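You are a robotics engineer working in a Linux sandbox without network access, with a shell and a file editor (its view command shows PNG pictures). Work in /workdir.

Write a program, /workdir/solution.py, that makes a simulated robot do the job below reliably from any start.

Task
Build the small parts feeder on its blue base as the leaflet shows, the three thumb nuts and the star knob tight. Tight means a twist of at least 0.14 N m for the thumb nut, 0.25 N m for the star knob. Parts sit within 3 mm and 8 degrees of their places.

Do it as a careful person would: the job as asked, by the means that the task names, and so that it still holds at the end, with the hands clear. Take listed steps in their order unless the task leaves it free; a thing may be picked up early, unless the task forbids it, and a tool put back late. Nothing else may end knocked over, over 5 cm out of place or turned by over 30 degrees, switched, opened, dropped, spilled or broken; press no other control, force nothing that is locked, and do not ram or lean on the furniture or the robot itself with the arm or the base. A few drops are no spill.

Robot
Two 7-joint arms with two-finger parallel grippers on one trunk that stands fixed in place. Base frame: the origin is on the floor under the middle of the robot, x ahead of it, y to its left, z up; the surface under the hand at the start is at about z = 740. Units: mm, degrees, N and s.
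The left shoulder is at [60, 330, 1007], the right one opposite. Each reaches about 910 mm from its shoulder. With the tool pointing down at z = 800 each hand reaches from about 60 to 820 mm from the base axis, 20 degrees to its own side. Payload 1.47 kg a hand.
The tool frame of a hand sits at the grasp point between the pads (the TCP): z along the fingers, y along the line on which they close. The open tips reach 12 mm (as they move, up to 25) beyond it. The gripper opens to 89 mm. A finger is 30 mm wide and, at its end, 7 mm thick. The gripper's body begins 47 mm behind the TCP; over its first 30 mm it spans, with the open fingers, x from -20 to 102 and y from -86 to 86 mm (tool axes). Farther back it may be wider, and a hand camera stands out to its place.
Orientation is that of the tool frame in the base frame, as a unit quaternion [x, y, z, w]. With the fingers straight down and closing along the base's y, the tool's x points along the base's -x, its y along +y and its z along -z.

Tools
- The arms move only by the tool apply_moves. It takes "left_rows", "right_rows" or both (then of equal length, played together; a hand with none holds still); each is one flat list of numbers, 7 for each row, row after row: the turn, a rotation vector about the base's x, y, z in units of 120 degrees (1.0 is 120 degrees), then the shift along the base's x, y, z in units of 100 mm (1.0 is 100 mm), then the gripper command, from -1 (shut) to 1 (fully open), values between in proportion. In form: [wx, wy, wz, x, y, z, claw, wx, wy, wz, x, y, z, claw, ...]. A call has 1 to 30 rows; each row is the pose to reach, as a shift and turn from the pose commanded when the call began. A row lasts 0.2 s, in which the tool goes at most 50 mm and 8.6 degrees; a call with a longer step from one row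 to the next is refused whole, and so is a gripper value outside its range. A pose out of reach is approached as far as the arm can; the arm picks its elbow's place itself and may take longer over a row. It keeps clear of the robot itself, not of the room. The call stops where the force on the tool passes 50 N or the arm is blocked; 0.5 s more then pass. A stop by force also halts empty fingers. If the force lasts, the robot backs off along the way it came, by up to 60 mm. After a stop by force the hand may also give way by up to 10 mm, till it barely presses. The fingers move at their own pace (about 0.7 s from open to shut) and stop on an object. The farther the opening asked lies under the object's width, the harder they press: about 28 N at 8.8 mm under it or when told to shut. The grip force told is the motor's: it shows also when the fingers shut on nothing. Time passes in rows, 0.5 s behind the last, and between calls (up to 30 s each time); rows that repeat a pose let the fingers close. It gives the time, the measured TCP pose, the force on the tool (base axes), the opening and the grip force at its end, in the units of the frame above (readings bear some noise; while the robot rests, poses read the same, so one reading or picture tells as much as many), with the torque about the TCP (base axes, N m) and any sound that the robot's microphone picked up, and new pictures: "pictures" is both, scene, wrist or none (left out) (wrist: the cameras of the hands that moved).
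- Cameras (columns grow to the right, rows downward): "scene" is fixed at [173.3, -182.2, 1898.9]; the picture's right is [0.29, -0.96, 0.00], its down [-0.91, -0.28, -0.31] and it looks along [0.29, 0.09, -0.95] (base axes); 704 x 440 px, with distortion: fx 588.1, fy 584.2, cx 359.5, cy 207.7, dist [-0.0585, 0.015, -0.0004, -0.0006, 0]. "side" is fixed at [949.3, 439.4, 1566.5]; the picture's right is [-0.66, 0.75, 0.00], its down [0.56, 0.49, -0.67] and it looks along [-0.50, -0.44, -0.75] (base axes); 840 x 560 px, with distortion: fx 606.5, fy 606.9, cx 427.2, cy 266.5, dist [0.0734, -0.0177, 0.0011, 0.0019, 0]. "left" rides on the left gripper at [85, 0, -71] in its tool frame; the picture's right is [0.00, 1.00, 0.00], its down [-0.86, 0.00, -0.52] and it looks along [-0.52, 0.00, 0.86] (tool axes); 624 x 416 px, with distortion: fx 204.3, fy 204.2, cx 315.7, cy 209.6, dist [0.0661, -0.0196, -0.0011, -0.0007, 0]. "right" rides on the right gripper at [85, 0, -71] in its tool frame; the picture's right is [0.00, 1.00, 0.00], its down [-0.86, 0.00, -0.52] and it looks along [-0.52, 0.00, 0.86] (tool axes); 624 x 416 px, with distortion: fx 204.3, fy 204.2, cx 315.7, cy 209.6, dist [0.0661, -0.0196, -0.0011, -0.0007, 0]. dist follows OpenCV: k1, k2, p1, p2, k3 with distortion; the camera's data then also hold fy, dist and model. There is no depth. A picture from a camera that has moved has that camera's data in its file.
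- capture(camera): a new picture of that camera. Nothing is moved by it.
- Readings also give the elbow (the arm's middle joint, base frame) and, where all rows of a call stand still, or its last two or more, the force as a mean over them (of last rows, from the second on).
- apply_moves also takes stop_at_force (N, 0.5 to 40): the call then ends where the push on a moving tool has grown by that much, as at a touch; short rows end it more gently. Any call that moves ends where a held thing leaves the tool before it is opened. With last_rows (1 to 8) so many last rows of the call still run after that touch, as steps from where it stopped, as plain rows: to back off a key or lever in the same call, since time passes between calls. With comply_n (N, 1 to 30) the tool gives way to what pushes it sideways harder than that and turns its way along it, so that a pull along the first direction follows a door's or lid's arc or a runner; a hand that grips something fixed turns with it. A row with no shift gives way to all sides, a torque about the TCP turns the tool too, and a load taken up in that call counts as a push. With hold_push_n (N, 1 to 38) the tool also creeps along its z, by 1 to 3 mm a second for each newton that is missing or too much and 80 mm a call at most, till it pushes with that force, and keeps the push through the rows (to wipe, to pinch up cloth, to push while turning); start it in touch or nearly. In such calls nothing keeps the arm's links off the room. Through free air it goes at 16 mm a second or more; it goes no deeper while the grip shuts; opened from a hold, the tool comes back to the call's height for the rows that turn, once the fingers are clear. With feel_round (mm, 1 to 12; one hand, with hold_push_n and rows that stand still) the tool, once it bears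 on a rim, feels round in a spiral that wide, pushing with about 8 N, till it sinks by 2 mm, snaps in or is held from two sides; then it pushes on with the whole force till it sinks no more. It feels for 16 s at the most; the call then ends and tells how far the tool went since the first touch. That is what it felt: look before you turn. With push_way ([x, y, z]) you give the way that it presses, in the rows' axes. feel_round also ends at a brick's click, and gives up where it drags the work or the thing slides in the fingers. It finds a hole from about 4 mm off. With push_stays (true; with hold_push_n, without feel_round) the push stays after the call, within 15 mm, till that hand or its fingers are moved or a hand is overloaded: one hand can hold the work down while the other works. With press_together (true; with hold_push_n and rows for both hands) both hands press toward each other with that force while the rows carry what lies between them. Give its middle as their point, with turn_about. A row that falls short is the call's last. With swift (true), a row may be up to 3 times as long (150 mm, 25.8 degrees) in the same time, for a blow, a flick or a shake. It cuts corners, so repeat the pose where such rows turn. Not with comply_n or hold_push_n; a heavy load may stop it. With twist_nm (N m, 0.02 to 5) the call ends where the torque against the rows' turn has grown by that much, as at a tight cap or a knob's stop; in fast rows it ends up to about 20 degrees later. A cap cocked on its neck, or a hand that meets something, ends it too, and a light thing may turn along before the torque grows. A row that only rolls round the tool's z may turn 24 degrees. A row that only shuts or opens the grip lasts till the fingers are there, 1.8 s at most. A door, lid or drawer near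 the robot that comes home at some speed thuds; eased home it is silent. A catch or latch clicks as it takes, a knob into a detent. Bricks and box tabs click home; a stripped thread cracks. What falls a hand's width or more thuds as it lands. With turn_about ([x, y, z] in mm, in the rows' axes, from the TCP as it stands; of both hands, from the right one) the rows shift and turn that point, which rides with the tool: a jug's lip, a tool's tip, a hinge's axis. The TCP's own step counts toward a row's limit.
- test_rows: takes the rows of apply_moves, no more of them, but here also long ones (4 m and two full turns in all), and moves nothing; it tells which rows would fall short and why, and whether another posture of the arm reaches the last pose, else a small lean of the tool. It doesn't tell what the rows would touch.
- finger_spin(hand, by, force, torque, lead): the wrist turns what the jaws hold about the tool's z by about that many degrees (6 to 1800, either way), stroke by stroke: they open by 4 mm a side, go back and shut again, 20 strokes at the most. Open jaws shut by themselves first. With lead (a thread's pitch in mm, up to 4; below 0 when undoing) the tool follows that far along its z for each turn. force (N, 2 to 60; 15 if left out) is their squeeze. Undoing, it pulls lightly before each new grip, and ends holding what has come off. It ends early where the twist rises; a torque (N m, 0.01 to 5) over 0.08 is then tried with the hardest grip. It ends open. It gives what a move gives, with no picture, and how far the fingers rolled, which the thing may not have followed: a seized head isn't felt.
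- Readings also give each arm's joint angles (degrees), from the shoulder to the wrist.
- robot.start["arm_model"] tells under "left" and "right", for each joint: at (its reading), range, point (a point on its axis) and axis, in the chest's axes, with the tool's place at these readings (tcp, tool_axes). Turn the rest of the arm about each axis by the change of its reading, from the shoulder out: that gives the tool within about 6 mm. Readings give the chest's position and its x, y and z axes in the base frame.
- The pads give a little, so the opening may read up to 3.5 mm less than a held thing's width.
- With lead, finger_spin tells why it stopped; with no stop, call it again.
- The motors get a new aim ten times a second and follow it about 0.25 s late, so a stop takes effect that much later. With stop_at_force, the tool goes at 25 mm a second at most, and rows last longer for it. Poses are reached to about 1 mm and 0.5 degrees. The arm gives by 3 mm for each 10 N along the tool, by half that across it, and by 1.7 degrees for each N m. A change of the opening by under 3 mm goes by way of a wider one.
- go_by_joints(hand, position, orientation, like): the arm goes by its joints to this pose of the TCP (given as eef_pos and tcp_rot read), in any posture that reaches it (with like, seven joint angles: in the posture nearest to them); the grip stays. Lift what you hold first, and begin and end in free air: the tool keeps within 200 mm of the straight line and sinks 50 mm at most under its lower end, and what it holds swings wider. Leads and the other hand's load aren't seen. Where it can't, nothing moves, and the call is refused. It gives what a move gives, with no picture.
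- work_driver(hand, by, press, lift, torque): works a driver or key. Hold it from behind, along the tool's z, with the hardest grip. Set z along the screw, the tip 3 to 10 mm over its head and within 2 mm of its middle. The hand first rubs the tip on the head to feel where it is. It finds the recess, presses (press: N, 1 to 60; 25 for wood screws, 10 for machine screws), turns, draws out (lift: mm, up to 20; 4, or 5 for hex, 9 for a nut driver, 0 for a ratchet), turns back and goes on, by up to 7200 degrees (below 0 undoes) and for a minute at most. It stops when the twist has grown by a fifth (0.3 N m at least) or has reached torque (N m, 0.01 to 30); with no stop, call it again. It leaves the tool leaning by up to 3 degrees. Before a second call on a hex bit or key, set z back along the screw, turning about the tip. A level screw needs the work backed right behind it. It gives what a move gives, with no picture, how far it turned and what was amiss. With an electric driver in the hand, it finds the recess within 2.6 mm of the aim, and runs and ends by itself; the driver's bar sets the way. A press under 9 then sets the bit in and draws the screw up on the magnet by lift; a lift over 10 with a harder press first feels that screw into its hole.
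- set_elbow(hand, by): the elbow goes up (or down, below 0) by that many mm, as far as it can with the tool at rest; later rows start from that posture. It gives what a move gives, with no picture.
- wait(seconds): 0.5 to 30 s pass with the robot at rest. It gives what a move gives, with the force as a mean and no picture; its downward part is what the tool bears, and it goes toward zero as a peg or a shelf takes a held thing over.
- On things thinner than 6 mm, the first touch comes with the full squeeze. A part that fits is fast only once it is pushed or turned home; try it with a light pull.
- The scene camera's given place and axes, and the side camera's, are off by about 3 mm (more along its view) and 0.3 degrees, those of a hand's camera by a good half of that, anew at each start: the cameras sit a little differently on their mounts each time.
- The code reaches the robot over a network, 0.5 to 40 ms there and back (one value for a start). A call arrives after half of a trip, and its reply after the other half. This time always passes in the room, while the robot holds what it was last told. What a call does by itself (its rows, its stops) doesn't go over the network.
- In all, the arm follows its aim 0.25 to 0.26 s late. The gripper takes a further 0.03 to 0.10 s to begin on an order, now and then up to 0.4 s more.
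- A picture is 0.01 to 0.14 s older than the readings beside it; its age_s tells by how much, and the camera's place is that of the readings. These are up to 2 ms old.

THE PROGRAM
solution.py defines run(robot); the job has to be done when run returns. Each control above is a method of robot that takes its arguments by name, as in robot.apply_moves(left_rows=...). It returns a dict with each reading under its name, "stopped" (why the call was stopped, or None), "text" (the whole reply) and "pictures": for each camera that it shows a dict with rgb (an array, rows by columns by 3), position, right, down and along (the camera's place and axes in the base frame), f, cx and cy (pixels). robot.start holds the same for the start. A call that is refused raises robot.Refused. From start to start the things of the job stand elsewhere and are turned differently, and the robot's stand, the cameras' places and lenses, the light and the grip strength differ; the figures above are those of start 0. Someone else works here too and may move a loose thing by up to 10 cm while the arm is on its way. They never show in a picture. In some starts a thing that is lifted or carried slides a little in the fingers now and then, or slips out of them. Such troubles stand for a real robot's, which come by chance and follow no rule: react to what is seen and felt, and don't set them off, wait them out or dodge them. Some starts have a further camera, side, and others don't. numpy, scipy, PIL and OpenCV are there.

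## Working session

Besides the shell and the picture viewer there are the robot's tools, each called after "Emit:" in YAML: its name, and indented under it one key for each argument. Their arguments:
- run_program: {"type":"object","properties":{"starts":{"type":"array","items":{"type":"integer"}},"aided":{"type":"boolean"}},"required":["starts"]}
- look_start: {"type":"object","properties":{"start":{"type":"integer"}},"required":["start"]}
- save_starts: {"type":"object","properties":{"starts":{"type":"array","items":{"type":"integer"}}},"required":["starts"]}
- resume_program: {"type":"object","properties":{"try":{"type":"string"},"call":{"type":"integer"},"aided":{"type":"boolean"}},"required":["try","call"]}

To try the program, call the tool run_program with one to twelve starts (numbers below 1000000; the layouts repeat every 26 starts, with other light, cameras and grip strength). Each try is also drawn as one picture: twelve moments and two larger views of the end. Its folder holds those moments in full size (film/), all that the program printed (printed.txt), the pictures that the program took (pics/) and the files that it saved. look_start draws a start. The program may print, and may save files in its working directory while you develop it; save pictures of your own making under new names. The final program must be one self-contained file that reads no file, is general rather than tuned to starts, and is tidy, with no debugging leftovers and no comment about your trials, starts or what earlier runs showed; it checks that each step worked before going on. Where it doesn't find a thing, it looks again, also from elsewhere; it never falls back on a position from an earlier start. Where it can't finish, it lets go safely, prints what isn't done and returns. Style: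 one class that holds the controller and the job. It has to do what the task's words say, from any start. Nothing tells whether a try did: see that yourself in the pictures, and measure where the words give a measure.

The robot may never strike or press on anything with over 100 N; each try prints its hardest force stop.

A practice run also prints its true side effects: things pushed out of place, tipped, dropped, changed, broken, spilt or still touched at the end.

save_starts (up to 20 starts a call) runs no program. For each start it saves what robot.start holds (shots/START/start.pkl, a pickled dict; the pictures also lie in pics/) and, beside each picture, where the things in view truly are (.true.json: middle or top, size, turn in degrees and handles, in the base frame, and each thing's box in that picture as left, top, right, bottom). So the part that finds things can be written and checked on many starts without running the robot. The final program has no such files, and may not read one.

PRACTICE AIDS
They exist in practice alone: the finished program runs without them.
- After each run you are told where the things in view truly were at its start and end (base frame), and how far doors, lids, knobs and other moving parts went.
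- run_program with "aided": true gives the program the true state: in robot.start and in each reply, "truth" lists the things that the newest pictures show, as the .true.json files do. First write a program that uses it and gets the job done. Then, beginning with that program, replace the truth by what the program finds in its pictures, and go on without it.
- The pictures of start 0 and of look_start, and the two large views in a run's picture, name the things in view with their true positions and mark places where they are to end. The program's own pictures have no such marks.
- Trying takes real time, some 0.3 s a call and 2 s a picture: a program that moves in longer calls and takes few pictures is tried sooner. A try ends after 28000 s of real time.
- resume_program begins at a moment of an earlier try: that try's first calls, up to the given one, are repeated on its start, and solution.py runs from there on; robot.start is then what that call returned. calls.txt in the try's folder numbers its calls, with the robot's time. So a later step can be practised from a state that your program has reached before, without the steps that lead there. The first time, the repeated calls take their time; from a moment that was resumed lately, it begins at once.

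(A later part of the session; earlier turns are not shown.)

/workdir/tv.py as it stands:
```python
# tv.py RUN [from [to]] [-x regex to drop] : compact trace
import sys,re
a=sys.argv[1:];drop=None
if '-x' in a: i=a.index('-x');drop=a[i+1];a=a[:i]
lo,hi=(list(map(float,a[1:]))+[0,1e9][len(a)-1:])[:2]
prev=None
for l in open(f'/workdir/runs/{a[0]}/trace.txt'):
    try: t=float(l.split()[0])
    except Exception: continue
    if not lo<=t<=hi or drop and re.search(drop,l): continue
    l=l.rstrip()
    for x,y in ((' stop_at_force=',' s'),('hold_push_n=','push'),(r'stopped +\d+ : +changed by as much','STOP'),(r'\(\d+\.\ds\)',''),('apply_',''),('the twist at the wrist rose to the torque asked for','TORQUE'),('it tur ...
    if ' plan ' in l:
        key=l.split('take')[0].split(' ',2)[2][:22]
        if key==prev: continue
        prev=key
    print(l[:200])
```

```bash
cd /workdir && cat src/e_job.py src/m_motion.py
```

```text
# ---------------------------------------------------------------- grips and steps

QUARTERS = range(0, 360, 90)
PITCHES = range(-180, 180, 15)


def pinch(point, width, yaw, depth, pitch=0, shift=0, cost=0, fits=False, roll=0):
    """A tool pose in a part's frame. The pads close on a point, with the tips so deep beyond it and their
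    middle shifted aside. Only a grip that fits is used to put the part into the feeder."""
    tool = pose(*point, yaw=yaw, roll=roll) @ pose(pitch=pitch) @ DOWN @ pose(x=shift, z=depth - tip_depth(width))
    return Record(pose=tool, point=np.array(point, float), width=width, yaw=yaw, fits=fits, cost=cost + (shift / 10) ** 2)


def from_above(point, width, yaws, depths, shifts=(0,), cost=0, pitches=(0, -12, 12, -25, 25)):
    return [pinch(point, width, yaw, depth, pitch, shift, cost + 0.5 * (depths[0] - depth) + abs(pitch) / 4, True)
            for yaw in yaws for depth in depths for shift in shifts for pitch in pitches]


def from_all_sides(point, width, yaws, depths=(9, 6, 4), cost=0):
    return [pinch(point, width, yaw, depth, pitch, shift, cost + 0.4 * (depths[0] - depth))
            for yaw in yaws for depth in depths for pitch in PITCHES for shift in (0, -6, 6, -11, 11)]


def when_lying(point, width, yaws, roll=0):
    """Shallow grips for drawing a lying part out of a tight place; rolled by 90 degrees, they close on its ends."""
    return [pinch(point, width, yaw, depth, pitch, shift, 3 - 0.4 * depth, roll=roll)
            for yaw in yaws for depth in (5, 2, -0.5) for pitch in PITCHES[::2] for shift in (0, -6, 6, -11, 11)]


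def by_the_rim(radius, height, wall, bearings, depths):
    return [grip for angle in bearings for grip in from_above(
        turn(2, angle) @ (radius, 0, height), wall, (angle + 90, angle - 90), depths)]


def tool_grips(reach, height):
    """Grips for a track tool whose arm ends so far from its body's middle, at that height."""
    return (from_above((0, 0, 28), 18, (0,), (8, 4.5), (4.5, 8)) + from_above((0, 0, 28), 18, (180,), (8, 4.5), (-4.5, -8))
            + from_all_sides((0, 0, 24), 18, (0, 180)) + from_all_sides(((reach - 9) / 2, 0, height), reach + 9, (90, 270), cost=1)
            + when_lying((0, 0, 17), 34, (0, 180), 90) + when_lying((0, 0, 4), 18, (90, 270)))


def part(grips, entry, sure, short=0, push=0, leans=(0,), **thread):
    """How a part is handled. Entry is the height above its seat at which it meets its counterpart, and
    short the height at which a thread or the fingers stop it. Sure is the match that confirms it in close
    pictures, push the force that seats it, and leans are those at which it may be let go on the table."""
    return Record(grips=grips, entry=entry, sure=sure, short=short, push=push, leans=leans, thread=thread)


PARTS = {
    "feeder base": part([], entry=0, sure=0.6),
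    "magnet coil": part(
        from_above((0, 0, 60), 20, (0, 180), (5.5, 2)) + from_above((0, 0, 60), 26.6, (90, 270), (5.5, 2), cost=1)
        + from_all_sides((0, 0, 11), 35.4, (0, 180)) + from_all_sides((0, 0, 11), 43.4, (90, 270)),
        entry=10, sure=0.5, push=10),
    "spring pack": part(
        from_above((7.2, 0, 63), 22, (0, 180), (9, 5), (0, -6, 6)) + from_above((7.2, 0, 63), 20, (90, 270), (6,), cost=1)
        + from_all_sides((7.2, 0, 63), 22, (0, 180)) + from_all_sides((7.2, 0, 63), 20, (90, 270))
        + when_lying((0, 0, 8), 33, (90, 270)) + when_lying((7.2, 0, 63), 20, (90, 270)),
        entry=10, sure=0.25, push=10),
    "drive plate": part(
        from_above((0, 0, 22), 41.5, ROUND, (9, 7)) + from_all_sides((0, 0, 22), 41.5, ROUND, (6,)),
        entry=19, sure=1.1, push=10),
    "thumb nut": part(
        from_above((0, 0, 9), 19, ROUND, (3, 1.5), pitches=(0,)) + from_all_sides((0, 0, 9), 19, ROUND, (6, 4))
        + when_lying((0, 0, 7.4), 14.7, (0, 180), 90) + when_lying((0, 0, 9), 19, QUARTERS),
        entry=12, sure=0.75, short=8, leans=(0, 15, 90, 105), tight=0.14, squeeze=10),
    "drive cover": part(by_the_rim(80.7, 79, 3.5, ROUND, (8,)), entry=10, sure=0.7, short=7),
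    "feeder bowl": part(by_the_rim(80, 29, 4, (*range(60, 160, 20), 207, 270, 335), (15, 11, 7, 1)), entry=4.5, sure=0.9),
    "centre cone": part(
        from_above((0, 0, 5), 54, ROUND, (3, 0)) + from_all_sides((0, 0, 6.5), 54, ROUND, (7, 3)),
        entry=37, sure=0.9, push=6, leans=(0, 15, 90, 105)),
    "clamp washer": part(from_above((0, 0, 1.5), 27.8, ROUND, (4.5, 1)), entry=19, sure=0.4, short=4),
    "star knob": part(
        from_above((0, 0, 23), 37.8, range(0, 360, 60), (8,), pitches=(0,)) + from_all_sides((0, 0, 23), 37.8, range(0, 360, 60)),
        entry=16, sure=0.35, short=12.5, leans=(0, 90, 105), tight=0.25, squeeze=4.5),
    "light gate": part(tool_grips(34.2, 25), entry=16, sure=0.6, push=15),
    "air jet": part(tool_grips(25.5, 26), entry=16, sure=0.6, push=15),
    "track wiper": part(tool_grips(27, 22), entry=16, sure=0.6, push=15),
}
# The leaflet's steps: each part, the thing that carries it, and its seat in that thing's frame.
STEPS = [Record(name=name, carrier=carrier, seat=seat) for name, carrier, seats in (
    ("magnet coil", "feeder base", [pose(z=24)]),
    ("spring pack", "feeder base", [raised(pocket, 24) for pocket in POCKETS]),
    ("drive plate", "feeder base", [pose(z=94)]),
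    ("thumb nut", "drive plate", [raised(pocket @ STUD, 7) for pocket in POCKETS]),
    ("drive cover", "feeder base", [pose(z=24)]),
    ("feeder bowl", "drive plate", [pose(z=34)]),
    ("centre cone", "feeder bowl", [pose(z=4)]),
    ("clamp washer", "feeder bowl", [pose(z=22)]),
    ("star knob", "feeder bowl", [pose(z=25)]),
    *((name, "feeder bowl", [raised(LUGS[name], 24) @ pose(yaw=180)]) for name in LUGS)) for seat in seats]
SEARCH_ORDER = ["drive cover", "feeder bowl", "drive plate", "holders", "magnet coil", "spring pack", "light gate",
                "track wiper", "air jet", "thumb nut", "centre cone", "star knob", "clamp washer"]
WASHER_POST = pose(z=16)


def facing_out(x, y, z, tilt=0):
    """A tool pose with the camera on the far side, the fingers tilted away from the robot."""
    return pose(x, y, z, pitch=-tilt) @ pose(yaw=180) @ DOWN


def new_thing(name, place, quality):
    """A thing in the room. Its pose is stale while it is lost; it is checked if it has had a close look
    since anything was last picked up; its step is set once it is built in."""
    return Record(name=name, model=SHAPES[name], pose=place, quality=quality, lost=False, checked=False,
                  step=None, grip=None, taken=None, grasp=None)


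def alike(model, place):
    """The poses in which a model looks as it does at a pose."""
    return [place @ pose(yaw=angle) for angle in range(0, 360, model.period or 30)]


def nearest_alike(model, place, other):
    """Of all poses in which a model looks as it does at a pose, the one nearest to another."""
    yaw = bearing(place[:3, :2].T @ other[:3, 0])
    return place @ pose(yaw=round(yaw / model.period) * model.period if model.period else yaw)


def grounded(model, place):
    """A pose set down on the table or a holder, if it is within a picture's error of that."""
    gaps = TABLE + np.array([0, 8, 16]) - lowest(model, place)
    return raised(place, gaps[np.abs(gaps) < 2.5].sum())


def squared(model, place):
    """A pose that looks the same, with a round thing's y axis level."""
    return place @ pose(yaw=bearing(place[2, :2])) if model.period == 0 and 9 < lean(place) < 171 else place


def flattened(place):
    """A pose at the origin, turned the shortest way until one of its axes is plumb."""
    axis = place[:3, np.abs(place[2, :3]).argmax()]
    return frame(swing(axis, (0, 0, np.sign(axis[2]))) @ place[:3, :3], (0, 0, 0))


def workable(tool):
    """Whether the fingers point downward and close along a nearly level line."""
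    return tool[2, 2] < -0.17 and abs(tool[2, 1]) < 0.6


def cheaper(best, pickup, leave, goal, fits, extra=0):
    """The better of a move and a new one, which takes a thing by that pickup and leaves it at the goal."""
    if leave is None:
        return best
    cost = pickup.cost + leave.cost + extra + np.abs(leave.joints - pickup.take.joints).max() / 150
    return best if best and best.cost <= cost else Record(**{**vars(pickup), "cost": cost}, leave=leave, goal=goal, fits=fits)


def vantages(hand, point, reach):
    """Tool poses whose camera has a point well in its picture from about so far off, and a cost for each."""
    outward = bearing(point - SHOULDER[hand])
    rotations = [(turn(2, outward) @ turn(1, -tilt) @ turn(2, yaw) @ DOWN[:3, :3], tilt)
                 for tilt in (0, 20, 40) for yaw in range(0, 360, 45)]
    ways = [turn(2, outward + angle) @ turn(1, slant)[:, 2] for slant in (15, 30, 45) for angle in ROUND]
    return [(frame(rotation, point + way * reach * far - rotation @ HAND_CAMERA[:3, 3]), tilt / 30 + 4 * (far - 1))
            for rotation, tilt in rotations for way in ways for far in (1, 1.25, 1.6, 2.1)
            if way @ rotation @ HAND_CAMERA[:3, 2] < -0.85]


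class FeederBuilder:
    """Looks, plans and moves; build() does the job."""

    def __init__(self, robot):
        self.robot, self.reading = robot, dict(robot.start)
        self.aim = {hand: self.tool(hand) for hand in HANDS}
        self.claw = dict.fromkeys(HANDS, OPEN)
        self.mounts = {camera: np.eye(4) for camera in robot.start["pictures"]}
        self.tints = {}
        self.things, self.failures = [], []
        self.base = self.held = None
        self.hand = HANDS[0]
        self.area, self.shaken = BENCH, False

    # ------------------------------------------------------------ moving

    def note(self, reply):
        """Take in a reply's readings. A thing that has left the hand interrupts the work."""
        self.reading.update(reply)
        if self.held and ("left the tool" in str(reply["stopped"]) or not self.holding(self.held.grip)):
            thing, self.held, self.aim[self.hand] = self.held, None, self.tool()
            self.lose(thing, self.tool() @ thing.grasp)
            raise InterruptedError(f"the {thing.name} slipped out")
        return reply

    def holding(self, grip):
        return max(grip.width - 4, 1.2) < self.opening() < grip.width + 5

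    def tool(self, hand=None):
        """The measured pose of a TCP, by default the working hand's."""
        hand = hand or self.hand
        return frame(Rotation.from_quat(self.reading[f"{hand}_tcp_rot"]).as_matrix(), self.reading[f"{hand}_eef_pos"])

    def joints(self, hand=None):
        return np.array(self.reading[f"{hand or self.hand}_joint angles"])

    def opening(self, hand=None):
        return float(np.clip(self.reading[f"{hand or self.hand}_opening"], 0, OPEN))

    def send(self, path, **options):
        """Play a list of tool poses. True if nothing stopped it."""
        hand = self.hand
        for first in range(0, len(path), 30):
            rows = [[*step[3:] / 120, *step[:3] / 100, 2 * self.claw[hand] / OPEN - 1]
                    for step in (difference(goal, self.aim[hand]) for goal in path[first:first + 30])]
            reply = self.note(self.robot.apply_moves(**{f"{hand}_rows": np.ravel(rows).tolist()}, **options))
            self.aim[hand] = path[first:first + 30][-1]
            if reply["stopped"] or "hold_push_n" in options or "comply_n" in options:
                self.aim[hand] = self.tool()
            if reply["stopped"]:
                return False
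        return True

    def glide(self, goal, step=30, **options):
        """Move the tool along a straight line, so many mm a row. True if nothing stopped it."""
        start = self.aim[self.hand]
        change = difference(goal, start)
        count = int(max(norm(change[:3]) / step, norm(change[3:]) / 8)) + 1
        return self.send([between(start, goal, (i + 1) / count) for i in range(count)], **options)

    def shift(self, way, step=30, **options):
        return self.glide(shifted(self.aim[self.hand], way), step, **options)

    def stay(self, rows=1, **options):
        return self.send([self.aim[self.hand]] * rows, **options)

    def set_claw(self, opening):
        self.claw[self.hand] = float(np.clip(opening, 0, OPEN))
        self.stay()

    def roll_to(self, goal, step, **options):
        """Let the fingers open or shut, then roll the tool to a pose, so many degrees a row. True if nothing stopped it."""
        start = self.aim[self.hand]
        angle = bearing(goal[:3, :2].T @ start[:3, 0])
        rolls = np.linspace(angle - np.clip(angle, -6, 6), 0, int(abs(angle) / step) + 2)
        try:
            return self.send([start] + [goal @ pose(yaw=roll) for roll in rolls], **options)
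        except self.robot.Refused:
            self.stay()
            return self.glide(goal, **options)

    def settle(self, goal, tolerance):
        """Correct the tool's place until it reads as at the goal; the joints stick a little."""
        for _ in range(3):
            error = goal[:3, 3] - self.tool()[:3, 3]
            if norm(error) > tolerance and norm(self.reading[f"{self.hand}_wrist_force"]) < 6:
                self.shift(np.clip(0.7 * error, -3, 3))

    def swing_to(self, goal, joints):
        """Go to a pose by the joints, or else straight if it is near. True if the hand got there."""
        try:
            reply = self.note(self.robot.go_by_joints(
                hand=self.hand, position=goal[:3, 3].tolist(), like=joints.tolist(),
                orientation=Rotation.from_matrix(goal[:3, :3]).as_quat().tolist()))
        except self.robot.Refused:
            return np.abs(joints - self.joints()).max() < 25 and self.glide(goal, 10)
        self.aim[self.hand] = self.tool() if reply["stopped"] else goal
        return not reply["stopped"]

    # ------------------------------------------------------------ keeping clear

    def solids(self, *but):
        """The solids of all known things that are not in the hand, but for those given."""
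        return [s for thing in self.others(*but) for s in moved(thing.model.solids, thing.pose)]

    def others(self, *but):
        return [thing for thing in self.things if not thing.lost and not any(thing is other for other in (self.held, *but))]

    def cloud(self, *but):
        """A search tree of points on those things."""
        return cKDTree(np.vstack([np.zeros((1, 3))] + [apply(thing.pose, thing.model.cloud) for thing in self.others(*but)]))

    def load_balls(self):
        """Balls that cover the working hand and what it holds, in the tool frame."""
        balls = hand_balls(self.opening())
        if not self.held:
            return balls
        points = apply(self.held.grasp, self.held.model.cloud)
        points = points[np.unique(points // 12, axis=0, return_index=True)[1]]
        return np.vstack([balls, np.c_[points, np.full(len(points), 7)]])

    def room(self, joints, balls, cloud):
        """The least distance of the working arm, with those balls on its tool, from everything else."""
        bends, tool = skeleton(self.hand, joints)
        load, arm = np.c_[apply(tool, balls[:, :3]), balls[:, 3]], arm_balls(bends)
        other = arm_balls(skeleton(OTHER[self.hand], self.joints(OTHER[self.hand]))[0])
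        own = np.vstack([load, arm])
        nearest = np.minimum(cloud.query(own[:, :3], distance_upper_bound=150)[0], own[:, 2] - FLOOR)
        return min(least_gap(np.vstack([load, arm[-5:]]), np.vstack([TRUNK, other])), (nearest - own[:, 3]).min())

    def free_way(self, start, end, balls, cloud):
        """Whether the joints can go evenly from one posture to another."""
        count = int(np.abs(end - start) @ (12, 10, 8, 9, 4, 5, 2) / 18) + 3
        way = np.linspace(start, end, count)
        tips = np.array([skeleton(self.hand, joints)[1][:3, 3] for joints in way])
        if norm(tips - np.linspace(tips[0], tips[-1], count)).max() > 170 or tips[:, 2].min() < tips[[0, -1], 2].min() - 40:
            return False
        margins = np.minimum(*(self.room(way[end], balls, cloud) - 2 + 0.1 * norm(tips - tips[end]) for end in (0, -1)))
        return all(self.room(joints, balls, cloud) >= min(margin, 15) for joints, margin in zip(way[1:-1], margins[1:]))

    def routes(self, goal):
        """Lists of poses that lead to a goal, the short ones first."""
        here, side = self.aim[self.hand], -SIDE[self.hand]
        top = max(here[2, 3], goal[2, 3])

        def above(place, height, back=0):
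            return shifted(place, (*unit(SHOULDER[self.hand] - place[:3, 3])[:2] * back, height - place[2, 3]))

        yield [goal]
        for lift, back in ((20, 0), (70, 0), (70, 50), (140, 0), (140, 80)):
            first, second = above(here, top + lift, back), above(goal, top + lift, back)
            yield from ([first, goal], [second, goal], [above(between(here, goal, 0.5), top + lift, back), goal], [first, second, goal])
        for home in (facing_out(380, 250 * side, 1060), facing_out(450, 330 * side, 1120, 30), PARK[self.hand]):
            first, second = above(here, here[2, 3] + 90, 40), above(goal, goal[2, 3] + 90, 40)
            yield from ([home, goal], [first, home, goal], [home, second, goal], [first, home, second, goal])

    def free_route(self, goal, balls, cloud):
        """The poses and postures of the shortest free route to a goal, or None."""
        for route in self.routes(goal) if posture(self.hand, goal) is not None else ():
            way = [self.joints()] + [posture(self.hand, place) for place in route]
            if all(joints is not None for joints in way) and all(self.free_way(*leg, balls, cloud) for leg in zip(way, way[1:])):
                return list(zip(route, way[1:]))
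        return None

    def travel(self, goal, tries=3):
        """Go to a pose through free air, if need be from a little higher. True if the hand got there."""
        balls, cloud = self.load_balls(), self.cloud()
        for left in reversed(range(tries)):
            route = self.free_route(goal, balls, cloud)
            if route and all(self.swing_to(*stop) for stop in route):
                return True
            if route or left:
                self.shift((0, 0, 30), stop_at_force=15)
        return False

    def hover_over(self, place):
        """The lowest pose over another at which the hand and its load are in free air."""
        balls, cloud = self.load_balls(), self.cloud()
        best = (-np.inf, raised(place, 30))
        for height in range(30, 260, 12):
            joints = posture(self.hand, raised(place, height))
            room = -np.inf if joints is None else self.room(joints, balls, cloud)
            if room > min(best[0] + 3, 14):
                best = room, raised(place, height)
            if room > 14:
                break
        return best[1]

    def rise(self):
        self.glide(self.hover_over(self.aim[self.hand]))

    def use(self, hand):
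        """Let a hand do the work from now on, with the other one out of the way."""
        if hand != self.hand:
            self.park()
            self.hand = hand

    def park(self):
        if norm(self.aim[self.hand][:3, 3] - PARK[self.hand][:3, 3]) > 5 and not self.travel(PARK[self.hand]):
            raise RuntimeError(f"the {self.hand} hand finds no free way back")
```

```bash
cd /workdir && cat src/n_look.py; cat inject.py; cat dev_tail.py | head -120
```

```text
    # ------------------------------------------------------------ looking

    def picture(self, camera):
        """A raw view, with the solids of the robot that may cover parts of it."""
        view = bare_view(camera, self.robot.capture(camera=camera)["pictures"][camera])
        if camera in HANDS:
            view.given = shifted(view.given, self.tool(camera)[:3, 3] - (view.given @ inverse(HAND_CAMERA))[:3, 3])
        view.pose, view.covers = view.given @ self.mounts[camera], []
        for hand in HANDS:
            view.covers += moved(gripper(round(self.opening(hand)))[:10 if hand == camera else None], self.tool(hand))
            bends = skeleton(hand, self.joints(hand))[0]
            view.covers += [ring(0, 85, (-50, norm(b - a) + 50), "white", frame(swing((0, 0, 1), b - a), a))
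                            for a, b in zip(bends, bends[1:]) if hand != camera]
        return view

    def snap(self):
        """A view from the working hand, once it rests and, if it is empty, has opened."""
        self.set_claw(self.claw[self.hand] if self.held else OPEN)
        return develop(self.picture(self.hand), self.tints[self.hand])

    def sweep(self, places):
        """Raw views from places given for the left hand; the right one takes their mirror images."""
        views = []
        for hand in (self.hand, OTHER[self.hand]):
            self.use(hand)
            for x, y, tilt in places:
                for z in range(945, 1100, 50):
                    place = facing_out(x, -SIDE[hand] * y, z, tilt)
                    joints = posture(hand, place)
                    if joints is not None and self.room(joints, self.load_balls(), self.cloud()) > 25 and self.travel(place):
                        self.stay()
                        views.append(self.picture(hand))
                        break
        self.park()
        return views + [self.picture(camera) for camera in self.mounts if camera not in HANDS]

    def overview(self, aside=0):
        """New views of the whole table."""
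        near, far = self.area[0, 0] + 130 + aside, min(self.area[0, 0] + 330 + aside, 690)
        views = self.sweep([(near, 400 - aside, 0), (far, 400 - aside, 22), (far, 130 - aside, 22), (near, 130 - aside, 0)])
        return [develop(view, self.tints[view.camera]) for view in views]

    def look_at(self, thing, count):
        """Close views of a thing from directions well apart."""
        point, points = apply(thing.pose, thing.model.centre), apply(thing.pose, surface_points(thing.model, 24))
        balls, cloud, blockers, views = np.vstack([hand_balls(OPEN), self.load_balls()]), self.cloud(), self.solids(thing), []
        places, costs = map(np.array, zip(*vantages(self.hand, point, max(105 + thing.model.radius, FLOOR + 105 - point[2]))))
        eyes = (places @ HAND_CAMERA)[:, :3, 3]
        for _ in range(count):
            here, options = self.aim[self.hand], []
            guesses = costs + norm(places[:, :3, 3] - here[:3, 3]) / 300 + angle_between(places[:, :3, 0], here[:3, 0]) / 70
            for view in views:
                guesses += np.maximum(55 - angle_between(eyes - point, view.pose[:3, 3] - point), 0) / 8
            for index in np.argsort(guesses):
                joints = posture(self.hand, places[index])
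                if joints is not None and self.room(joints, balls, cloud) > 18:
                    covered = hidden(blockers + moved(gripper(OPEN)[:10], places[index]), points, eyes[index]).mean()
                    options.append((guesses[index] + 5 * covered + strain(joints) / 3 + np.abs(joints - self.joints()).max() / 120, index))
                if len(options) == 30:
                    break
            if any(self.travel(places[index], 1 + rank // 2) for rank, (_, index) in enumerate(sorted(options)[:4])):
                views.append(self.snap())
        return views

    def spot(self, name, views, area, count=1, heights=(0,)):
        """New things of one kind that the views may show, the likeliest first."""
        model, others, found, things = SHAPES[name], self.solids(), [], []
        for spot in likely_spots(model, views, area, others, count + 9, heights):
            found.append(find_at(model, spot, views, others))
            things = []
            for place, quality in sorted(found, key=lambda pair: -pair[1]):
                if all(norm(apply(place, model.centre) - apply(other.pose, model.centre)) > 0.6 * model.radius for other in things):
                    things.append(new_thing(name, grounded(model, place), quality))
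            if len(found) > count and sum(thing.quality > 0.95 for thing in things) >= count:
                break
        return things

    def calibrate(self, views):
        """Correct the mounts of the hands' cameras, and the place of the base, by views of it from all round."""
        close = []
        for hand in (self.hand, OTHER[self.hand]):
            self.use(hand)
            target = apply(self.base.pose, (0, 0, 34))
            outward = pose(yaw=bearing(target - SHOULDER[hand]))
            for yaw, tilt, reach in ((-130, 0, 230), (-45, -15, 200), (45, -15, 230), (130, 0, 200)):
                for extra, farther in itertools.product((0, -15, -30), (0, 40)):
                    turned = outward @ pose(pitch=extra) @ pose(yaw=180 + yaw) @ pose(pitch=tilt) @ DOWN
                    place = shifted(turned, target - apply(turned @ HAND_CAMERA, (0, 0, reach + farther)))
                    joints = posture(hand, place)
                    if joints is not None and self.room(joints, self.load_balls(), self.cloud()) > 5 and self.travel(place):
                        close.append(self.snap())
                        break
        model = self.base.model
        starts = spread_over(self.base.pose[None, :3, :3], np.zeros(3),
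                             grid_over(self.base.pose[:2, 3] + [(-20, -20), (20, 20)], 2, TABLE).reshape(-1, 3))
        start = starts[rate(model, starts, close, 2).argmax()].astype(float)
        self.base.pose = refine(model, start, close, (4, 3, 2, 1.5, 1, 0.7, 0.7), (20, 20, 0.1, 0.2, 0.2, 20), mounts=self.mounts)
        fixed = [view for view in views if view.camera not in HANDS]
        refine(model, self.base.pose, fixed, (12, 8, 5, 3, 2, 1), (0.01,) * 6, mounts=self.mounts)
        for view in views:
            view.pose = view.given @ self.mounts[view.camera]
        return close

    def survey(self):
        """Find the table, the base, the fixtures and all parts."""
        self.use(OTHER[self.hand])
        views = self.sweep([(340, 400, 0), (400, 130, 15)])
        self.tints = {camera: np.median([table_colour(view) for view in views if view.camera == camera], 0) for camera in self.mounts}
        views = [develop(view, self.tints[view.camera]) for view in views]
        self.area = table_span(views)
        for name in ("feeder base", "leaflet"):
            self.things += self.spot(name, views, self.area)[:1]
        self.base = self.things[0]
        views = self.calibrate(views) + self.overview()
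        self.area = table_span(views)
        self.things[1:] = []
        self.things += self.spot("leaflet", views, self.area)[:1]
        doubtful = []
        for name in SEARCH_ORDER:
            count, area, heights = max(1, sum(step.name == name for step in STEPS)), self.area, (0,)
            if name == "clamp washer":
                area, heights = (self.named("holders")[0].pose @ WASHER_POST)[:2, 3] + [(-8, -8), (8, 8)], (16,)
            found = self.spot(name, views, area, count, heights)
            found += [new_thing(name, self.base.pose, 0) for _ in range(count + 1)]
            self.things += found[:count]
            doubtful += [thing for thing in found[:count] if name in PARTS
                         and thing.quality < max(PARTS[name].sure, found[count].quality + 0.25)]
        for thing in doubtful:
            thing.lost = True

    def named(self, name):
        return [thing for thing in self.things if thing.name == name]

    def match(self, thing, views, *more):
        """How well views agree with a thing's pose, and how much of it they show past the other things and more solids."""
        total, shown = judge(thing.model, thing.pose, views, self.solids(thing) + list(more), 0.8)
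        return total / (shown + 0.1), shown

    def gone(self, thing, views, *more):
        quality, shown = self.match(thing, views, *more)
        return shown > 0.6 and quality < 0.1

    def audit(self, views, point):
        """Mark the loose parts round a point as lost that the views show to be gone from their places."""
        for thing in self.loose():
            if not (thing.lost or thing.checked) and norm(thing.pose[:3, 3] - point) < 150 + thing.model.radius:
                thing.lost = self.gone(thing, views)

    def lose(self, thing, place):
        """Note that a thing has fallen from a pose, and where it would land."""
        points, others = surface_points(thing.model, 200), self.solids(thing)
        while lowest(thing.model, place) > TABLE + 2 and (distance(others, apply(place, points)) < 0).mean() < 0.02:
            place = raised(place, -3)
        thing.pose, thing.lost = place, True
        self.shaken |= norm(place[:2, 3] - self.base.pose[:2, 3]) < 130 + thing.model.radius

    def inspect(self, thing):
        """Look closely at a thing and correct its pose, or mark it as lost. Gives the views."""
        model, views = thing.model, self.look_at(thing, 2 + (thing.lost or lean(thing.pose) > 9 or thing.name == "thumb nut"))
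        place, thing.quality = find_at(model, apply(thing.pose, anchor_of(model)), views, self.solids(thing), thing.pose)
        thing.lost, thing.checked = thing.quality < PARTS[thing.name].sure, True
        if not thing.lost and thing is self.base:
            self.move_feeder(grounded(model, place) @ inverse(thing.pose))
        elif not thing.lost:
            thing.pose = squared(model, grounded(model, place))
        return views

    def locate(self, thing):
        """Make sure of a loose thing's pose; where it is gone, search near by and then everywhere."""
        last, views = thing.pose, self.inspect(thing)
        self.audit(views, last[:3, 3])
        for aside in (None, 0, 60, -40):
            if not thing.lost:
                return
            area = np.clip(last[:2, 3] + [(-160, -160), (160, 160)], *self.area) if aside is None else self.area
            views = views if aside is None else self.overview(aside)
            for guess in self.spot(thing.name, views, area, 1, self.levels(area)):
                if thing.lost and guess.quality > PARTS[thing.name].sure / 3:
                    change = guess.pose @ inverse(thing.pose)
                    for moving in self.feeder() if thing is self.base else [thing]:
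                        moving.pose = change @ moving.pose
                    self.use(self.nearest_hand(thing.pose))
                    self.inspect(thing)
        if thing.lost:
            raise RuntimeError(f"the {thing.name} is not to be found")

    def levels(self, area):
        """The heights above the table at which a loose thing may rest in an area."""
        tops = {"feeder base": 34, "drive plate": 7, "feeder bowl": 4}
        return [0] + [thing.pose[2, 3] + tops[thing.name] - TABLE for thing in self.feeder()
                      if thing.name in tops and norm(np.clip(thing.pose[:2, 3], *area) - thing.pose[:2, 3]) < 80]

    def feeder(self):
        return [self.base] + [thing for thing in self.things if thing.step]

    def track(self, carrier, views, *more):
        """Correct the place of the whole feeder by views of one of its large parts."""
        place = refine(carrier.model, carrier.pose, views, (2.5, 1.5, 1, 0.7), (0.7, 0.7, 0.02, 0.02, 0.02, 0.5),
                       self.solids(carrier) + list(more))
        self.move_feeder(place @ inverse(carrier.pose))

    def move_feeder(self, change):
        for thing in self.feeder():
            thing.pose = change @ thing.pose

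    def nearest_hand(self, place):
        return min(HANDS, key=lambda hand: norm(place[:3, 3] - SHOULDER[hand]) - 60 * (hand == self.hand))

# ---- development only: let go of parts at random moments to exercise the recovery
LIMIT = 2500
_pick, _swing = FeederBuilder.pick, FeederBuilder.swing_to
DONE = set()
def pick(b, t, m):
    rnd = CUR.setdefault('rnd', np.random.default_rng(int(abs(sum(b.robot.start['left_eef_pos']) * 1000 + sum(b.robot.start['right_eef_pos']) * 10))))
    r = _pick(b, t, m); CUR['arm'] = None
    if r and id(t) not in DONE and rnd.random() < (0.6 if t.model.radius > 60 else 0.15 if t.name in ('thumb nut', 'spring pack') else 0.25):
        CUR['arm'] = t; DONE.add(id(t))
    return r
def swing_to(b, goal, joints):
    if b.held and CUR.get('arm') is b.held and norm(goal[:2, 3] - b.aim[b.hand][:2, 3]) > 40:
        CUR['arm'] = None; f = CUR['rnd'].uniform(0.15, 1.2); q0 = b.joints(); span = norm(goal[:3, 3] - b.aim[b.hand][:3, 3])
        say('INJECT', b.held.name, round(f, 2))
        if f >= 1:
            _swing(b, goal, joints); b.set_claw(b.opening() + 14)
        else:
            qa, qb = (q0 + (joints - q0) * np.clip(x, 0.02, 1) for x in (f - 35 / span, f + 25 / span))
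            _swing(b, skeleton(b.hand, qa)[1], qa)
            A, B = b.aim[b.hand], skeleton(b.hand, qb)[1]; B = frame(A[:3, :3], A[:3, 3] + (B - A)[:3, 3] * min(1, 70 / norm((B - A)[:3, 3])))
            step = (B - A)[:3, 3] / 200; c0, c1 = 2 * b.claw[b.hand] / OPEN - 1, min(1, 2 * (b.opening() + 14) / OPEN - 1)
            b.claw[b.hand] = b.opening() + 14
            b.note(b.robot.apply_moves(**{b.hand + '_rows': [float(x) for x in (0, 0, 0, *step, c0, 0, 0, 0, *(2 * step), c1)]}))
            b.set_claw(b.opening() + 14)
        raise KeyError('injection failed')
    return _swing(b, goal, joints)
FeederBuilder.pick, FeederBuilder.swing_to = pick, swing_to
# ---- development recorder
import re, pickle, time, traceback, copy, os
LIMIT = 2300
np.set_printoptions(suppress=True, precision=2, linewidth=200)
LOG = []; TRACE = []; CUR = {}
def say(*a):
    b = CUR.get('b'); t = b.reading['t'] if b else 0
    TRACE.append(f"{t:7.1f} #{len(LOG)} " + ' '.join(str(x) for x in a)); flush()
def flush():
    open('trace.txt', 'w').write('\n'.join(TRACE) + '\n')
def brief(T): return f"[{T[0,3]:.1f} {T[1,3]:.1f} {T[2,3]:.1f} y{bearing(T[:,0]):.1f} t{lean(T):.1f}]"
def state(b):
    return dict(things=[{k: (next((i for i, x in enumerate(STEPS) if x is v), None) if k == 'step' else v) for k, v in vars(t).items() if k != 'model'} for t in b.things], mounts=dict(b.mounts), tints=dict(b.tints), hand=b.hand,
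                held=next((i for i, t in enumerate(b.things) if t is b.held), None), area=b.area, failures=list(b.failures), aim=dict(b.aim), claw=dict(b.claw),
                reading={k: v for k, v in b.reading.items() if k not in ('pictures', 'arm_model', 'truth')})
class Rec:
    def __init__(s, r): s.r = r; s.start = r.start; s.Refused = r.Refused; s.truth = {}
    def __getattr__(s, n):
        def f(**k):
            if CUR['b'].reading['t'] > LIMIT or os.path.exists('/workdir/STOP'): raise KeyError('dev limit')
            try: r = getattr(s.r, n)(**k)
            except s.Refused as e:
                say('REFUSED', n, e); raise
            e = dict(n=n, k=k, r={a: v for a, v in r.items() if a != 'pictures'})
            if n == 'capture':
                p = dict(r['pictures'][k['camera']]); p['png'] = cv2.imencode('.png', p.pop('rgb'))[1]; e['pic'] = p; e['state'] = state(CUR['b'])
                s.last = r.get('truth') or []
            LOG.append(n)
            with open('log.pkl', 'ab') as fh: pickle.dump(e, fh)
            opts = ' '.join(f'{a}={v}' for a, v in k.items() if a in ('stop_at_force', 'hold_push_n', 'comply_n', 'twist_nm'))
            if n != 'capture':
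                b = CUR['b']; h = b.hand; s.now = r.get('truth') or []
                sound = [l for l in r['text'].split('\n') if 'sound' in l or 'heard' in l or 'rolled' in l or 'stops so far' in l]
                if r.get('stopped') or 'twist_nm' in k or 'hold_push_n' in k or 'thud' in r['text'] or 'click' in r['text'] or 'crack' in r['text']:
                    why = re.sub(r'; the commanded.*|in row|the force on the tool|\(.*? hand\)| as was asked', '', str(r.get('stopped') or ''))
                    say('  ', n[:6], opts, r[h + '_eef_pos'], 'F', r[h + '_wrist_force'], 'o', r[h + '_opening'], (f"T{r[h + '_ft_torque'][2]} g{r[h + '_grip_force']} j{r[h + '_joint angles'][6]} {near(r, h)}" if 'twist_nm' in k else ''), why, ' '.join(sound), inhand(b, r))
            return r
        return f
def near(r, h):
    L = r.get('truth') or []
    if not L: return ''
    x = min(L, key=lambda x: norm(np.array(r[h + '_eef_pos']) - x['centre']) + 99 * (x['name'].split()[-1] not in ('nut', 'knob')))
    return f"{x['centre']} y{x['yaw']} base{[(t['centre'][:2], t['yaw']) for t in L if t['name'].endswith('base')]}"
def inhand(b, r):
    t = b.held; L = [x for x in r.get('truth') or [] if t and x['name'].endswith(t.name)]
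    if not L: return ''
    h = b.hand; P = frame(Rotation.from_quat(r[h + '_tcp_rot']).as_matrix(), r[h + '_eef_pos']) @ t.grasp
    c = apply(P, t.model.centre); x = min(L, key=lambda x: norm(c - x['centre']))
    return f"held d{(c - x['centre']).round(1)} t{lean(P):.0f}/{x['tilt']}"
def vs_truth(t):
    L = [x for x in getattr(CUR['b'].robot, 'last', []) if x['name'].endswith(t.name)]
    if not L: return ''
    c = apply(t.pose, t.model.centre); x = min(L, key=lambda x: norm(c - x['centre']))
    return f"truth d{(c - x['centre']).round(1)} y{x['yaw']} t{x['tilt']}"
def hook(name, after):
    f = getattr(FeederBuilder, name, None)
    if f is None: return
    def g(self, *a, **k):
        c = time.process_time(); CUR['grasp'] = self.held and self.held.grasp; r = f(self, *a, **k)
        try: m = after(self, r, *a)
        except Exception as e: m = 'HOOK ' + repr(e)
        if m is not None: say(name, m, f'({time.process_time() - c:.1f}s)')
        return r
    setattr(FeederBuilder, name, g)
def mv(m): return 'None' if not m else f"{m.hand} c{m.cost:.1f} w{m.grip.width} take{brief(m.take.tool)} o{m.take.opening:.0f} leave{brief(m.leave.tool)} o{m.leave.opening:.0f} goal{brief(m.goal)}"
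hook('spot', lambda b, r, n, *a: n + ' ' + '; '.join(f'q{t.quality:.2f}{brief(t.pose)}' for t in r))
hook('calibrate', lambda b, r, *a: f"{len(r)} views base{brief(b.base.pose)} " + ' '.join(f'{c}{difference(m, np.eye(4)).round(2)}' for c, m in b.mounts.items()))
hook('inspect', lambda b, r, t, *a: f'{t.name} {b.hand} {len(r)}v q{t.quality:.2f}{"LOST" * int(t.lost)}{brief(t.pose)} {vs_truth(t)}')
hook('audit', lambda b, r, *a: ' '.join(t.name for t in b.things if t.lost) or None)
hook('plan', lambda b, r, t, *a: f'{t.name} {"FIT" if r and r.fits else "REST"} {mv(r)}')
hook('pick', lambda b, r, t, *a: f"{t.name} {r} o{b.opening():.1f} g{b.reading[b.hand + '_grip_force']} F{b.reading[b.hand + '_wrist_force']} {inhand(b, b.reading)}")
hook('sight', lambda b, r, *a: f"{difference(b.held.grasp @ pose(*b.held.grip.point), CUR['grasp'] @ pose(*b.held.grip.point)).round(1)} o{b.opening():.1f} {inhand(b, b.reading)}")
hook('travel', lambda b, r, g, *a: None if r else 'FAILED ' + brief(g))
hook('insert', lambda b, r, g, c: f"{r} at{difference(b.tool() @ b.held.grasp, g).round(1)} {inhand(b, b.reading)}")
hook('lose', lambda b, r, t, *a: t.name + brief(t.pose))
hook('tighten', lambda b, r, *a: str(r))
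hook('free_roll', lambda b, r, *a: str(r))
hook('set_down', lambda b, r, *a: str(r))
hook('gone', lambda b, r, t, *a: t.name if r else None)
hook('seated', lambda b, r, t, st: f"{t.name} {r} q{t.quality:.2f} off{CUR['off'].round(1)} {vs_truth(t)}" + ' ====' * r)
_seated = FeederBuilder.seated
def seated(b, t, st):
    CUR['off'] = difference(t.pose, nearest_alike(t.model, b.named(st.carrier)[0].pose @ st.seat, t.pose)); return _seated(b, t, st)
FeederBuilder.seated = seated
def run(robot):
    b = CUR['b'] = FeederBuilder(Rec(robot))
    try: b.build()
    except Exception: say(traceback.format_exc()); print(traceback.format_exc()[-300:])
    say('END'); flush(); import resource; print('t', b.reading['t'], 'cpu', round(time.process_time()), 'MB', resource.getrusage(0).ru_maxrss // 1024)
```

```bash
cd /workdir && export OMP_NUM_THREADS=1 OPENBLAS_NUM_THREADS=1 && python3 tv.py 018_start28 1500 2000 -x "hold_push|twist" | cut -c1-260; cat q6.py
```

```text
1503 #890 pick bowl True o4.3 g20.5 F[-0.3 -0.5 -5.8] held d[-0.9 0.2 0.3] t33/32 
1507 #893 sight [0.3 -0.2 1.7 0.1 1.2 -0.2] o5.5 held d[-0.3 2.2 2.3] t1/3 
1511 #897 sight [1.6 -0.1 -1.7 -0.6 1 -0.1] o5.5 held d[-1 -0.1 4.9] t1/3 
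1512 #899 s3 [528.6 -120.4 911.9] F [-1.4 -0.7 -5.1] o 5.1 STOP held d[-2.2 -1.8 2.6] t0/2
1529 #904 sight [-0.5 -0.1 0.2 0.3 -1.1 -0.3] o5.6 held d[-1.1 0.6 4.3] t1/3 
1530 #906 s3 [528.4 -121.4 908.5] F [-1.4 0.0 -3.7] o 4.9 STOP held d[-2 -2.1 0.1] t1/0
1539 #907 insert True at[-1.2 -1.8 0 0 0.6 0.5] held d[-2.1 -2.4 0.1] t1/1 
1548 #916 seated bowl True q1.18 off[0.8 0 0.2 0.1 0.2 0.1] truth d[0.5 -0.8 0 ] y-89.0 t0 ==== 
1548 #916 plan cone FIT right c4.2 w54 take[458.5 73.9 767.3 y85.3 t179.8] o68 leave[460.5 -81.0 899.1 y60.7 t179.9] o68 goal[460.5 -81.0 872.0 y-29.3 t0.1] 
1557 #922 inspect cone right 2v q1.72[458.6 73.9 740.0 y10.3 t0.0] truth d[-0.4 0 0 ] y114.0 t0 
1565 #929 s8 [460.2 79.4 782.8] F [0.7 3.5 1.4] o 67.9 STOP
1569 #932 pick cone False o67.9 g0.1 F[0.4 0.8 -0.4] 
1578 #938 inspect cone right 2v q1.61[458.4 74.0 740.0 y-33.2 t0.0] truth d[-0.6 0 0 ] y114.0 t0 
1578 #938 plan cone FIT left c4.9 w54 take[458.4 74.0 767.2 y86.8 t180.0] o68 leave[460.5 -81.0 899.1 y60.7 t179.9] o68 goal[460.5 -81.0 872.0 y-59.3 t0.1] 
1592 #946 s8 [461.9 79.5 775.0] F [0.0 3.0 0.3] o 67.9 STOP
1596 #949 pick cone False o67.9 g0.2 F[0.3 -0.3 0.0] 
1604 #955 inspect cone left 2v q1.69[458.4 74.2 740.0 y-7.1 t0.0] truth d[-0.6 0.2 0 ] y114.0 t0 
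1619 #967 pick cone True o53.9 g21.5 F[-0.5 0.6 -1.0] held d[-0.2 0.1 0 ] t0/0 
1623 #971 sight [-0.6 -0.1 -0.1 0 -0.4 0 ] o53.9 held d[-0.3 -0.9 -0.3] t0/0 
1626 #975 sight [0 0 0 0 -0.2 0 ] o53.9 held d[-0.1 -0.9 0.4] t0/0 
1627 #977 s3 [460.4 -79.9 902.0] F [1.3 1.6 0.3] o 53.9 STOP held d[0.3 -0.6 -0.1] t0/1
1641 #981 sight [0 0 0 0 0 0] o53.9 held d[-0.1 -0.3 -0.1] t0/1 
1642 #983 s3 [460.3 -80.1 901.8] F [0.2 0.7 0.8] o 53.9 STOP held d[0.3 -0.8 -0.3] t0/1
1657 #987 sight [0 0 0 0 -0.2 0 ] o53.9 held d[0 -0.5 0.1] t0/0 
1658 #989 s3 [460.3 -80.5 901.8] F [0.2 -0.4 0.5] o 53.9 STOP held d[0.3 -0.2 0.7] t0/0
1672 #993 sight [0 0 0 0 -0.2 0 ] o53.9 held d[-0.1 -0.8 0.4] t0/1 
1673 #995 s3 [460.4 -80.0 901.7] F [0.1 -0.1 0.6] o 53.9 STOP held d[0.3 -0.6 -0.4] t0/1
1688 #999 sight [0.1 0 0 0 -0.3 0 ] o53.9 held d[0 -0.5 -0.1] t0/0 
1689 #1001 s3 [460.2 -79.6 901.7] F [-0.3 0.5 0.1] o 53.9 STOP held d[0.1 -0.1 0.6] t0/0
1703 #1005 sight [0 0 0 0 -0.2 0 ] o53.9 held d[-0.4 -0.4 0.8] t0/1 
1704 #1007 s3 [460.2 -80.3 901.9] F [0.2 0.5 0.6] o 53.9 STOP held d[0.2 -0.7 -0.1] t0/1
1718 #1009 insert False at[0.2 0.2 40.8 0 0.2 0.5] held d[-0.2 -0.7 -0.2] t0/0 
1724 #1014 sight [0.2 0 0.1 0 0.3 0 ] o53.9 held d[0.3 -0.3 0.4] t0/0 
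1728 #1018 s3 [458.8 74.8 764.4] F [1.1 0.2 0.4] o 53.9 STOP held d[-0.1 -0.5 0.3] t0/0
1733 #1021 set_down True 
1741 #1027 inspect cone left 2v q1.69[458.6 74.9 740.0 y-7.2 t0.1] truth d[-0.4 0 0 ] y114.0 t0 
1755 #1036 pick cone True o54.0 g22.3 F[-0.1 -0.6 -0.4] held d[-0.5 0.7 -0.4] t0/0 
1760 #1040 sight [-0.8 -0.1 -0.1 -0.1 -0.3 0 ] o54.0 held d[-0.8 -0.1 0.3] t0/0 
1764 #1044 sight [-0.2 0 0 0.1 -0.6 0 ] o54.0 held d[-0.6 -0.7 -0.2] t1/0 
1765 #1046 s3 [460.5 -80.2 901.7] F [-0.3 0.7 0.4] o 54.0 STOP held d[0.1 -0.7 0.6] t0/1
1779 #1050 sight [0 0 0 0 0 0] o54.0 held d[0 -0.3 0 ] t0/1 
1780 #1052 s3 [460.7 -80.6 901.6] F [0.7 0.7 1.4] o 54.0 STOP held d[-0.7 -0.2 0.5] t0/1
1794 #1056 sight [0 0 0 0 0.2 0 ] o54.0 held d[-1 -0.4 -0.1] t0/1 
1796 #1058 s3 [460.6 -79.9 901.5] F [-0.2 0.1 0.5] o 54.0 STOP held d[-0.8 -0.5 0.4] t0/1
1810 #1062 sight [0 0 0 0 0 0] o54.0 held d[0 -0.4 0.6] t0/1 
1811 #1064 s3 [460.7 -80.3 901.7] F [-0.5 0.9 0.4] o 54.0 STOP held d[-0.7 -0.9 -0.4] t0/1
1825 #1068 sight [0 0 0 0 0.1 0 ] o54.0 held d[0 -1 0.3] t0/1 
1827 #1070 s3 [460.7 -80.1 901.9] F [-0.4 -0.1 0.9] o 54.0 STOP held d[-0.7 -0.8 0.8] t0/1
1841 #1074 sight [0 0 0 0 0 0] o54.0 held d[0 -0.2 0.5] t0/1 
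1842 #1076 s3 [461.0 -80.5 901.7] F [0.2 0.7 0.2] o 54.0 STOP held d[-0.4 -0.2 0.6] t0/1
1856 #1078 insert False at[-0.5 0.3 40.7 0 -0.1 -0.2] held d[-0.2 -0.4 -0.3] t0/1 
1864 #1083 sight [0.1 0 0 0 0.6 0 ] o54.0 held d[0.3 -0.7 0.7] t1/1 
1873 #1090 set_down True 
1881 #1096 inspect cone left 2v q1.63[458.5 75.7 740.0 y-178.3 t0.0] truth d[-0.5 -0.3 0 ] y114.0 t0 
1888 #1102 s8 [463.5 78.7 780.8] F [1.4 2.9 2.7] o 68.0 STOP
1893 #1105 pick cone False o68.0 g0.0 F[0.7 0.5 -0.5] 
1893 #1105 plan cone FIT right c5.4 w54 take[458.5 75.8 764.2 y61.7 t180.0] o68 leave[460.1 -80.6 896.1 y30.9 t179.9] o68 goal[460.1 -80.6 872.0 y150.9 t0.1] 
1907 #1113 inspect cone right 2v q1.57[458.6 75.8 740.0 y-178.3 t0.1] truth d[-0.4 -0.3 0 ] y114.0 t0 
1907 #1113 plan cone FIT right c4.7 w54 take[458.6 75.8 764.2 y61.7 t179.9] o68 leave[460.1 -80.6 896.1 y30.9 t179.9] o68 goal[460.1 -80.6 872.0 y150.9 t0.1] 
1916 #1120 s8 [462.0 79.1 779.6] F [1.3 1.0 4.6] o 68.2 STOP
1920 #1123 pick cone False o68.2 g0.0 F[-0.2 0.2 0.1] 
1920 #1123 plan cone FIT right c6.1 w54 take[458.6 75.8 764.2 y121.7 t179.9] o68 leave[460.1 -80.6 896.1 y120.9 t179.9] o68 goal[460.1 -80.6 872.0 y-179.1 t0.1] 
1931 #1129 inspect cone right 2v q1.67[458.6 75.8 740.0 y-7.1 t0.0] truth d[-0.4 -0.1 0 ] y114.0 t0 
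1931 #1129 plan cone FIT left c5.0 w54 take[458.6 75.8 764.2 y112.9 t180.0] o68 leave[460.1 -80.6 896.1 y30.9 t179.9] o68 goal[460.1 -80.6 872.0 y-89.1 t0.1] 
1950 #1140 pick cone True o53.9 g22.4 F[0.8 -0.2 -0.8] held d[0.4 0.3 -0.1] t0/0 
1954 #1144 sight [-1 -0.1 -0.1 0 -0.5 0 ] o53.9 held d[-0.3 0 0.1] t1/0 
1958 #1148 sight [-0.1 0 0 0 -0.2 0 ] o53.9 held d[-0.7 -0.6 0.5] t0/1 
1959 #1150 s3 [460.8 -79.9 902.8] F [-0.8 1.2 0.5] o 53.9 STOP held d[-0.2 -0.5 0.6] t0/1
1978 #1154 insert True at[-0.3 0.3 1.8 -0.2 -0.1 0 ] held d[-0.1 -0.3 -0.2] t0/1 
1989 #1163 seated cone False q1.22 off[0.5 0.3 2.3 0 0 0 ] truth d[0.3 0.1 0.3] y32.0 t1 
1995 #1169 inspect cone left 2v q1.27[460.2 -80.0 874.5 y-175.5 t0.2] truth d[0.2 0 0.5] y32.0 t1 
1995 #1169 seated cone False q1.27 off[0.4 0.1 2.5 -0.1 0 0 ] truth d[0.2 0 0.5] y32.0 t1 
1995 #1169 plan cone FIT left c3.8 w54 take[460.2 -79.9 898.6 y-85.5 t179.8] o68 leave[459.8 -80.2 896.1 y-89.0 t179.9] o68 goal[459.8 -80.2 872.0 y-179.0 t0.1] 
# unexpected motion of things that are not held: q6.py RUN...
from lg import *
for run in sys.argv[1:]:
    L=load(run);prev={};held=None;out=[];tprev={}
    T=open(f'runs/{run}/trace.txt').read().split('\n');ev=[]
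    for l in T:
        w=l.split()
        if len(w)>4 and w[2]=='pick': ev.append((int(w[1][1:]),l.split('pick ')[1].split(' True')[0].split(' False')[0]))
    drops=[int(l.split()[1][1:]) for l in T if ' lose ' in l];t=0
    for i,e in enumerate(L):
        t=e['r'].get('t',t)
        cur=[n for j,n in ev if j<=i+8][-2:]
        by={}
        for x in e['r'].get('truth') or []: by.setdefault(x['name'],[]).append(x)
        for n,X in by.items():
            for x in X:
                c=np.array(x['centre']);P=prev.setdefault(n,[])
                k=min(range(len(P)),key=lambda k:norm(P[k][0]-c)) if P else None
                many=n.endswith(('nut','pack'))
                if k is None or many and norm(P[k][0]-c)>25: P.append((c,x['tilt'],i));continue
                d=norm(P[k][0]-c)
                if (d>2.5 or abs(P[k][1]-x['tilt'])>4) and not any(n.endswith(m) for m in cur) and not any(P[k][2]-1<=j<=i+1 for j in drops):
                    out.append(f"{t:.0f}#{P[k][2]}-{i} {n.split()[-1]} {P[k][0].astype(int)}->{c.astype(int)} t{x['tilt']} while {cur[-1].split()[-1] if cur else ''}")
                P[k]=(c,x['tilt'],i)
    print(run,len(out));print('  '+'\n  '.join(out[:int(os.environ.get('N',10))]))
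    del L
```

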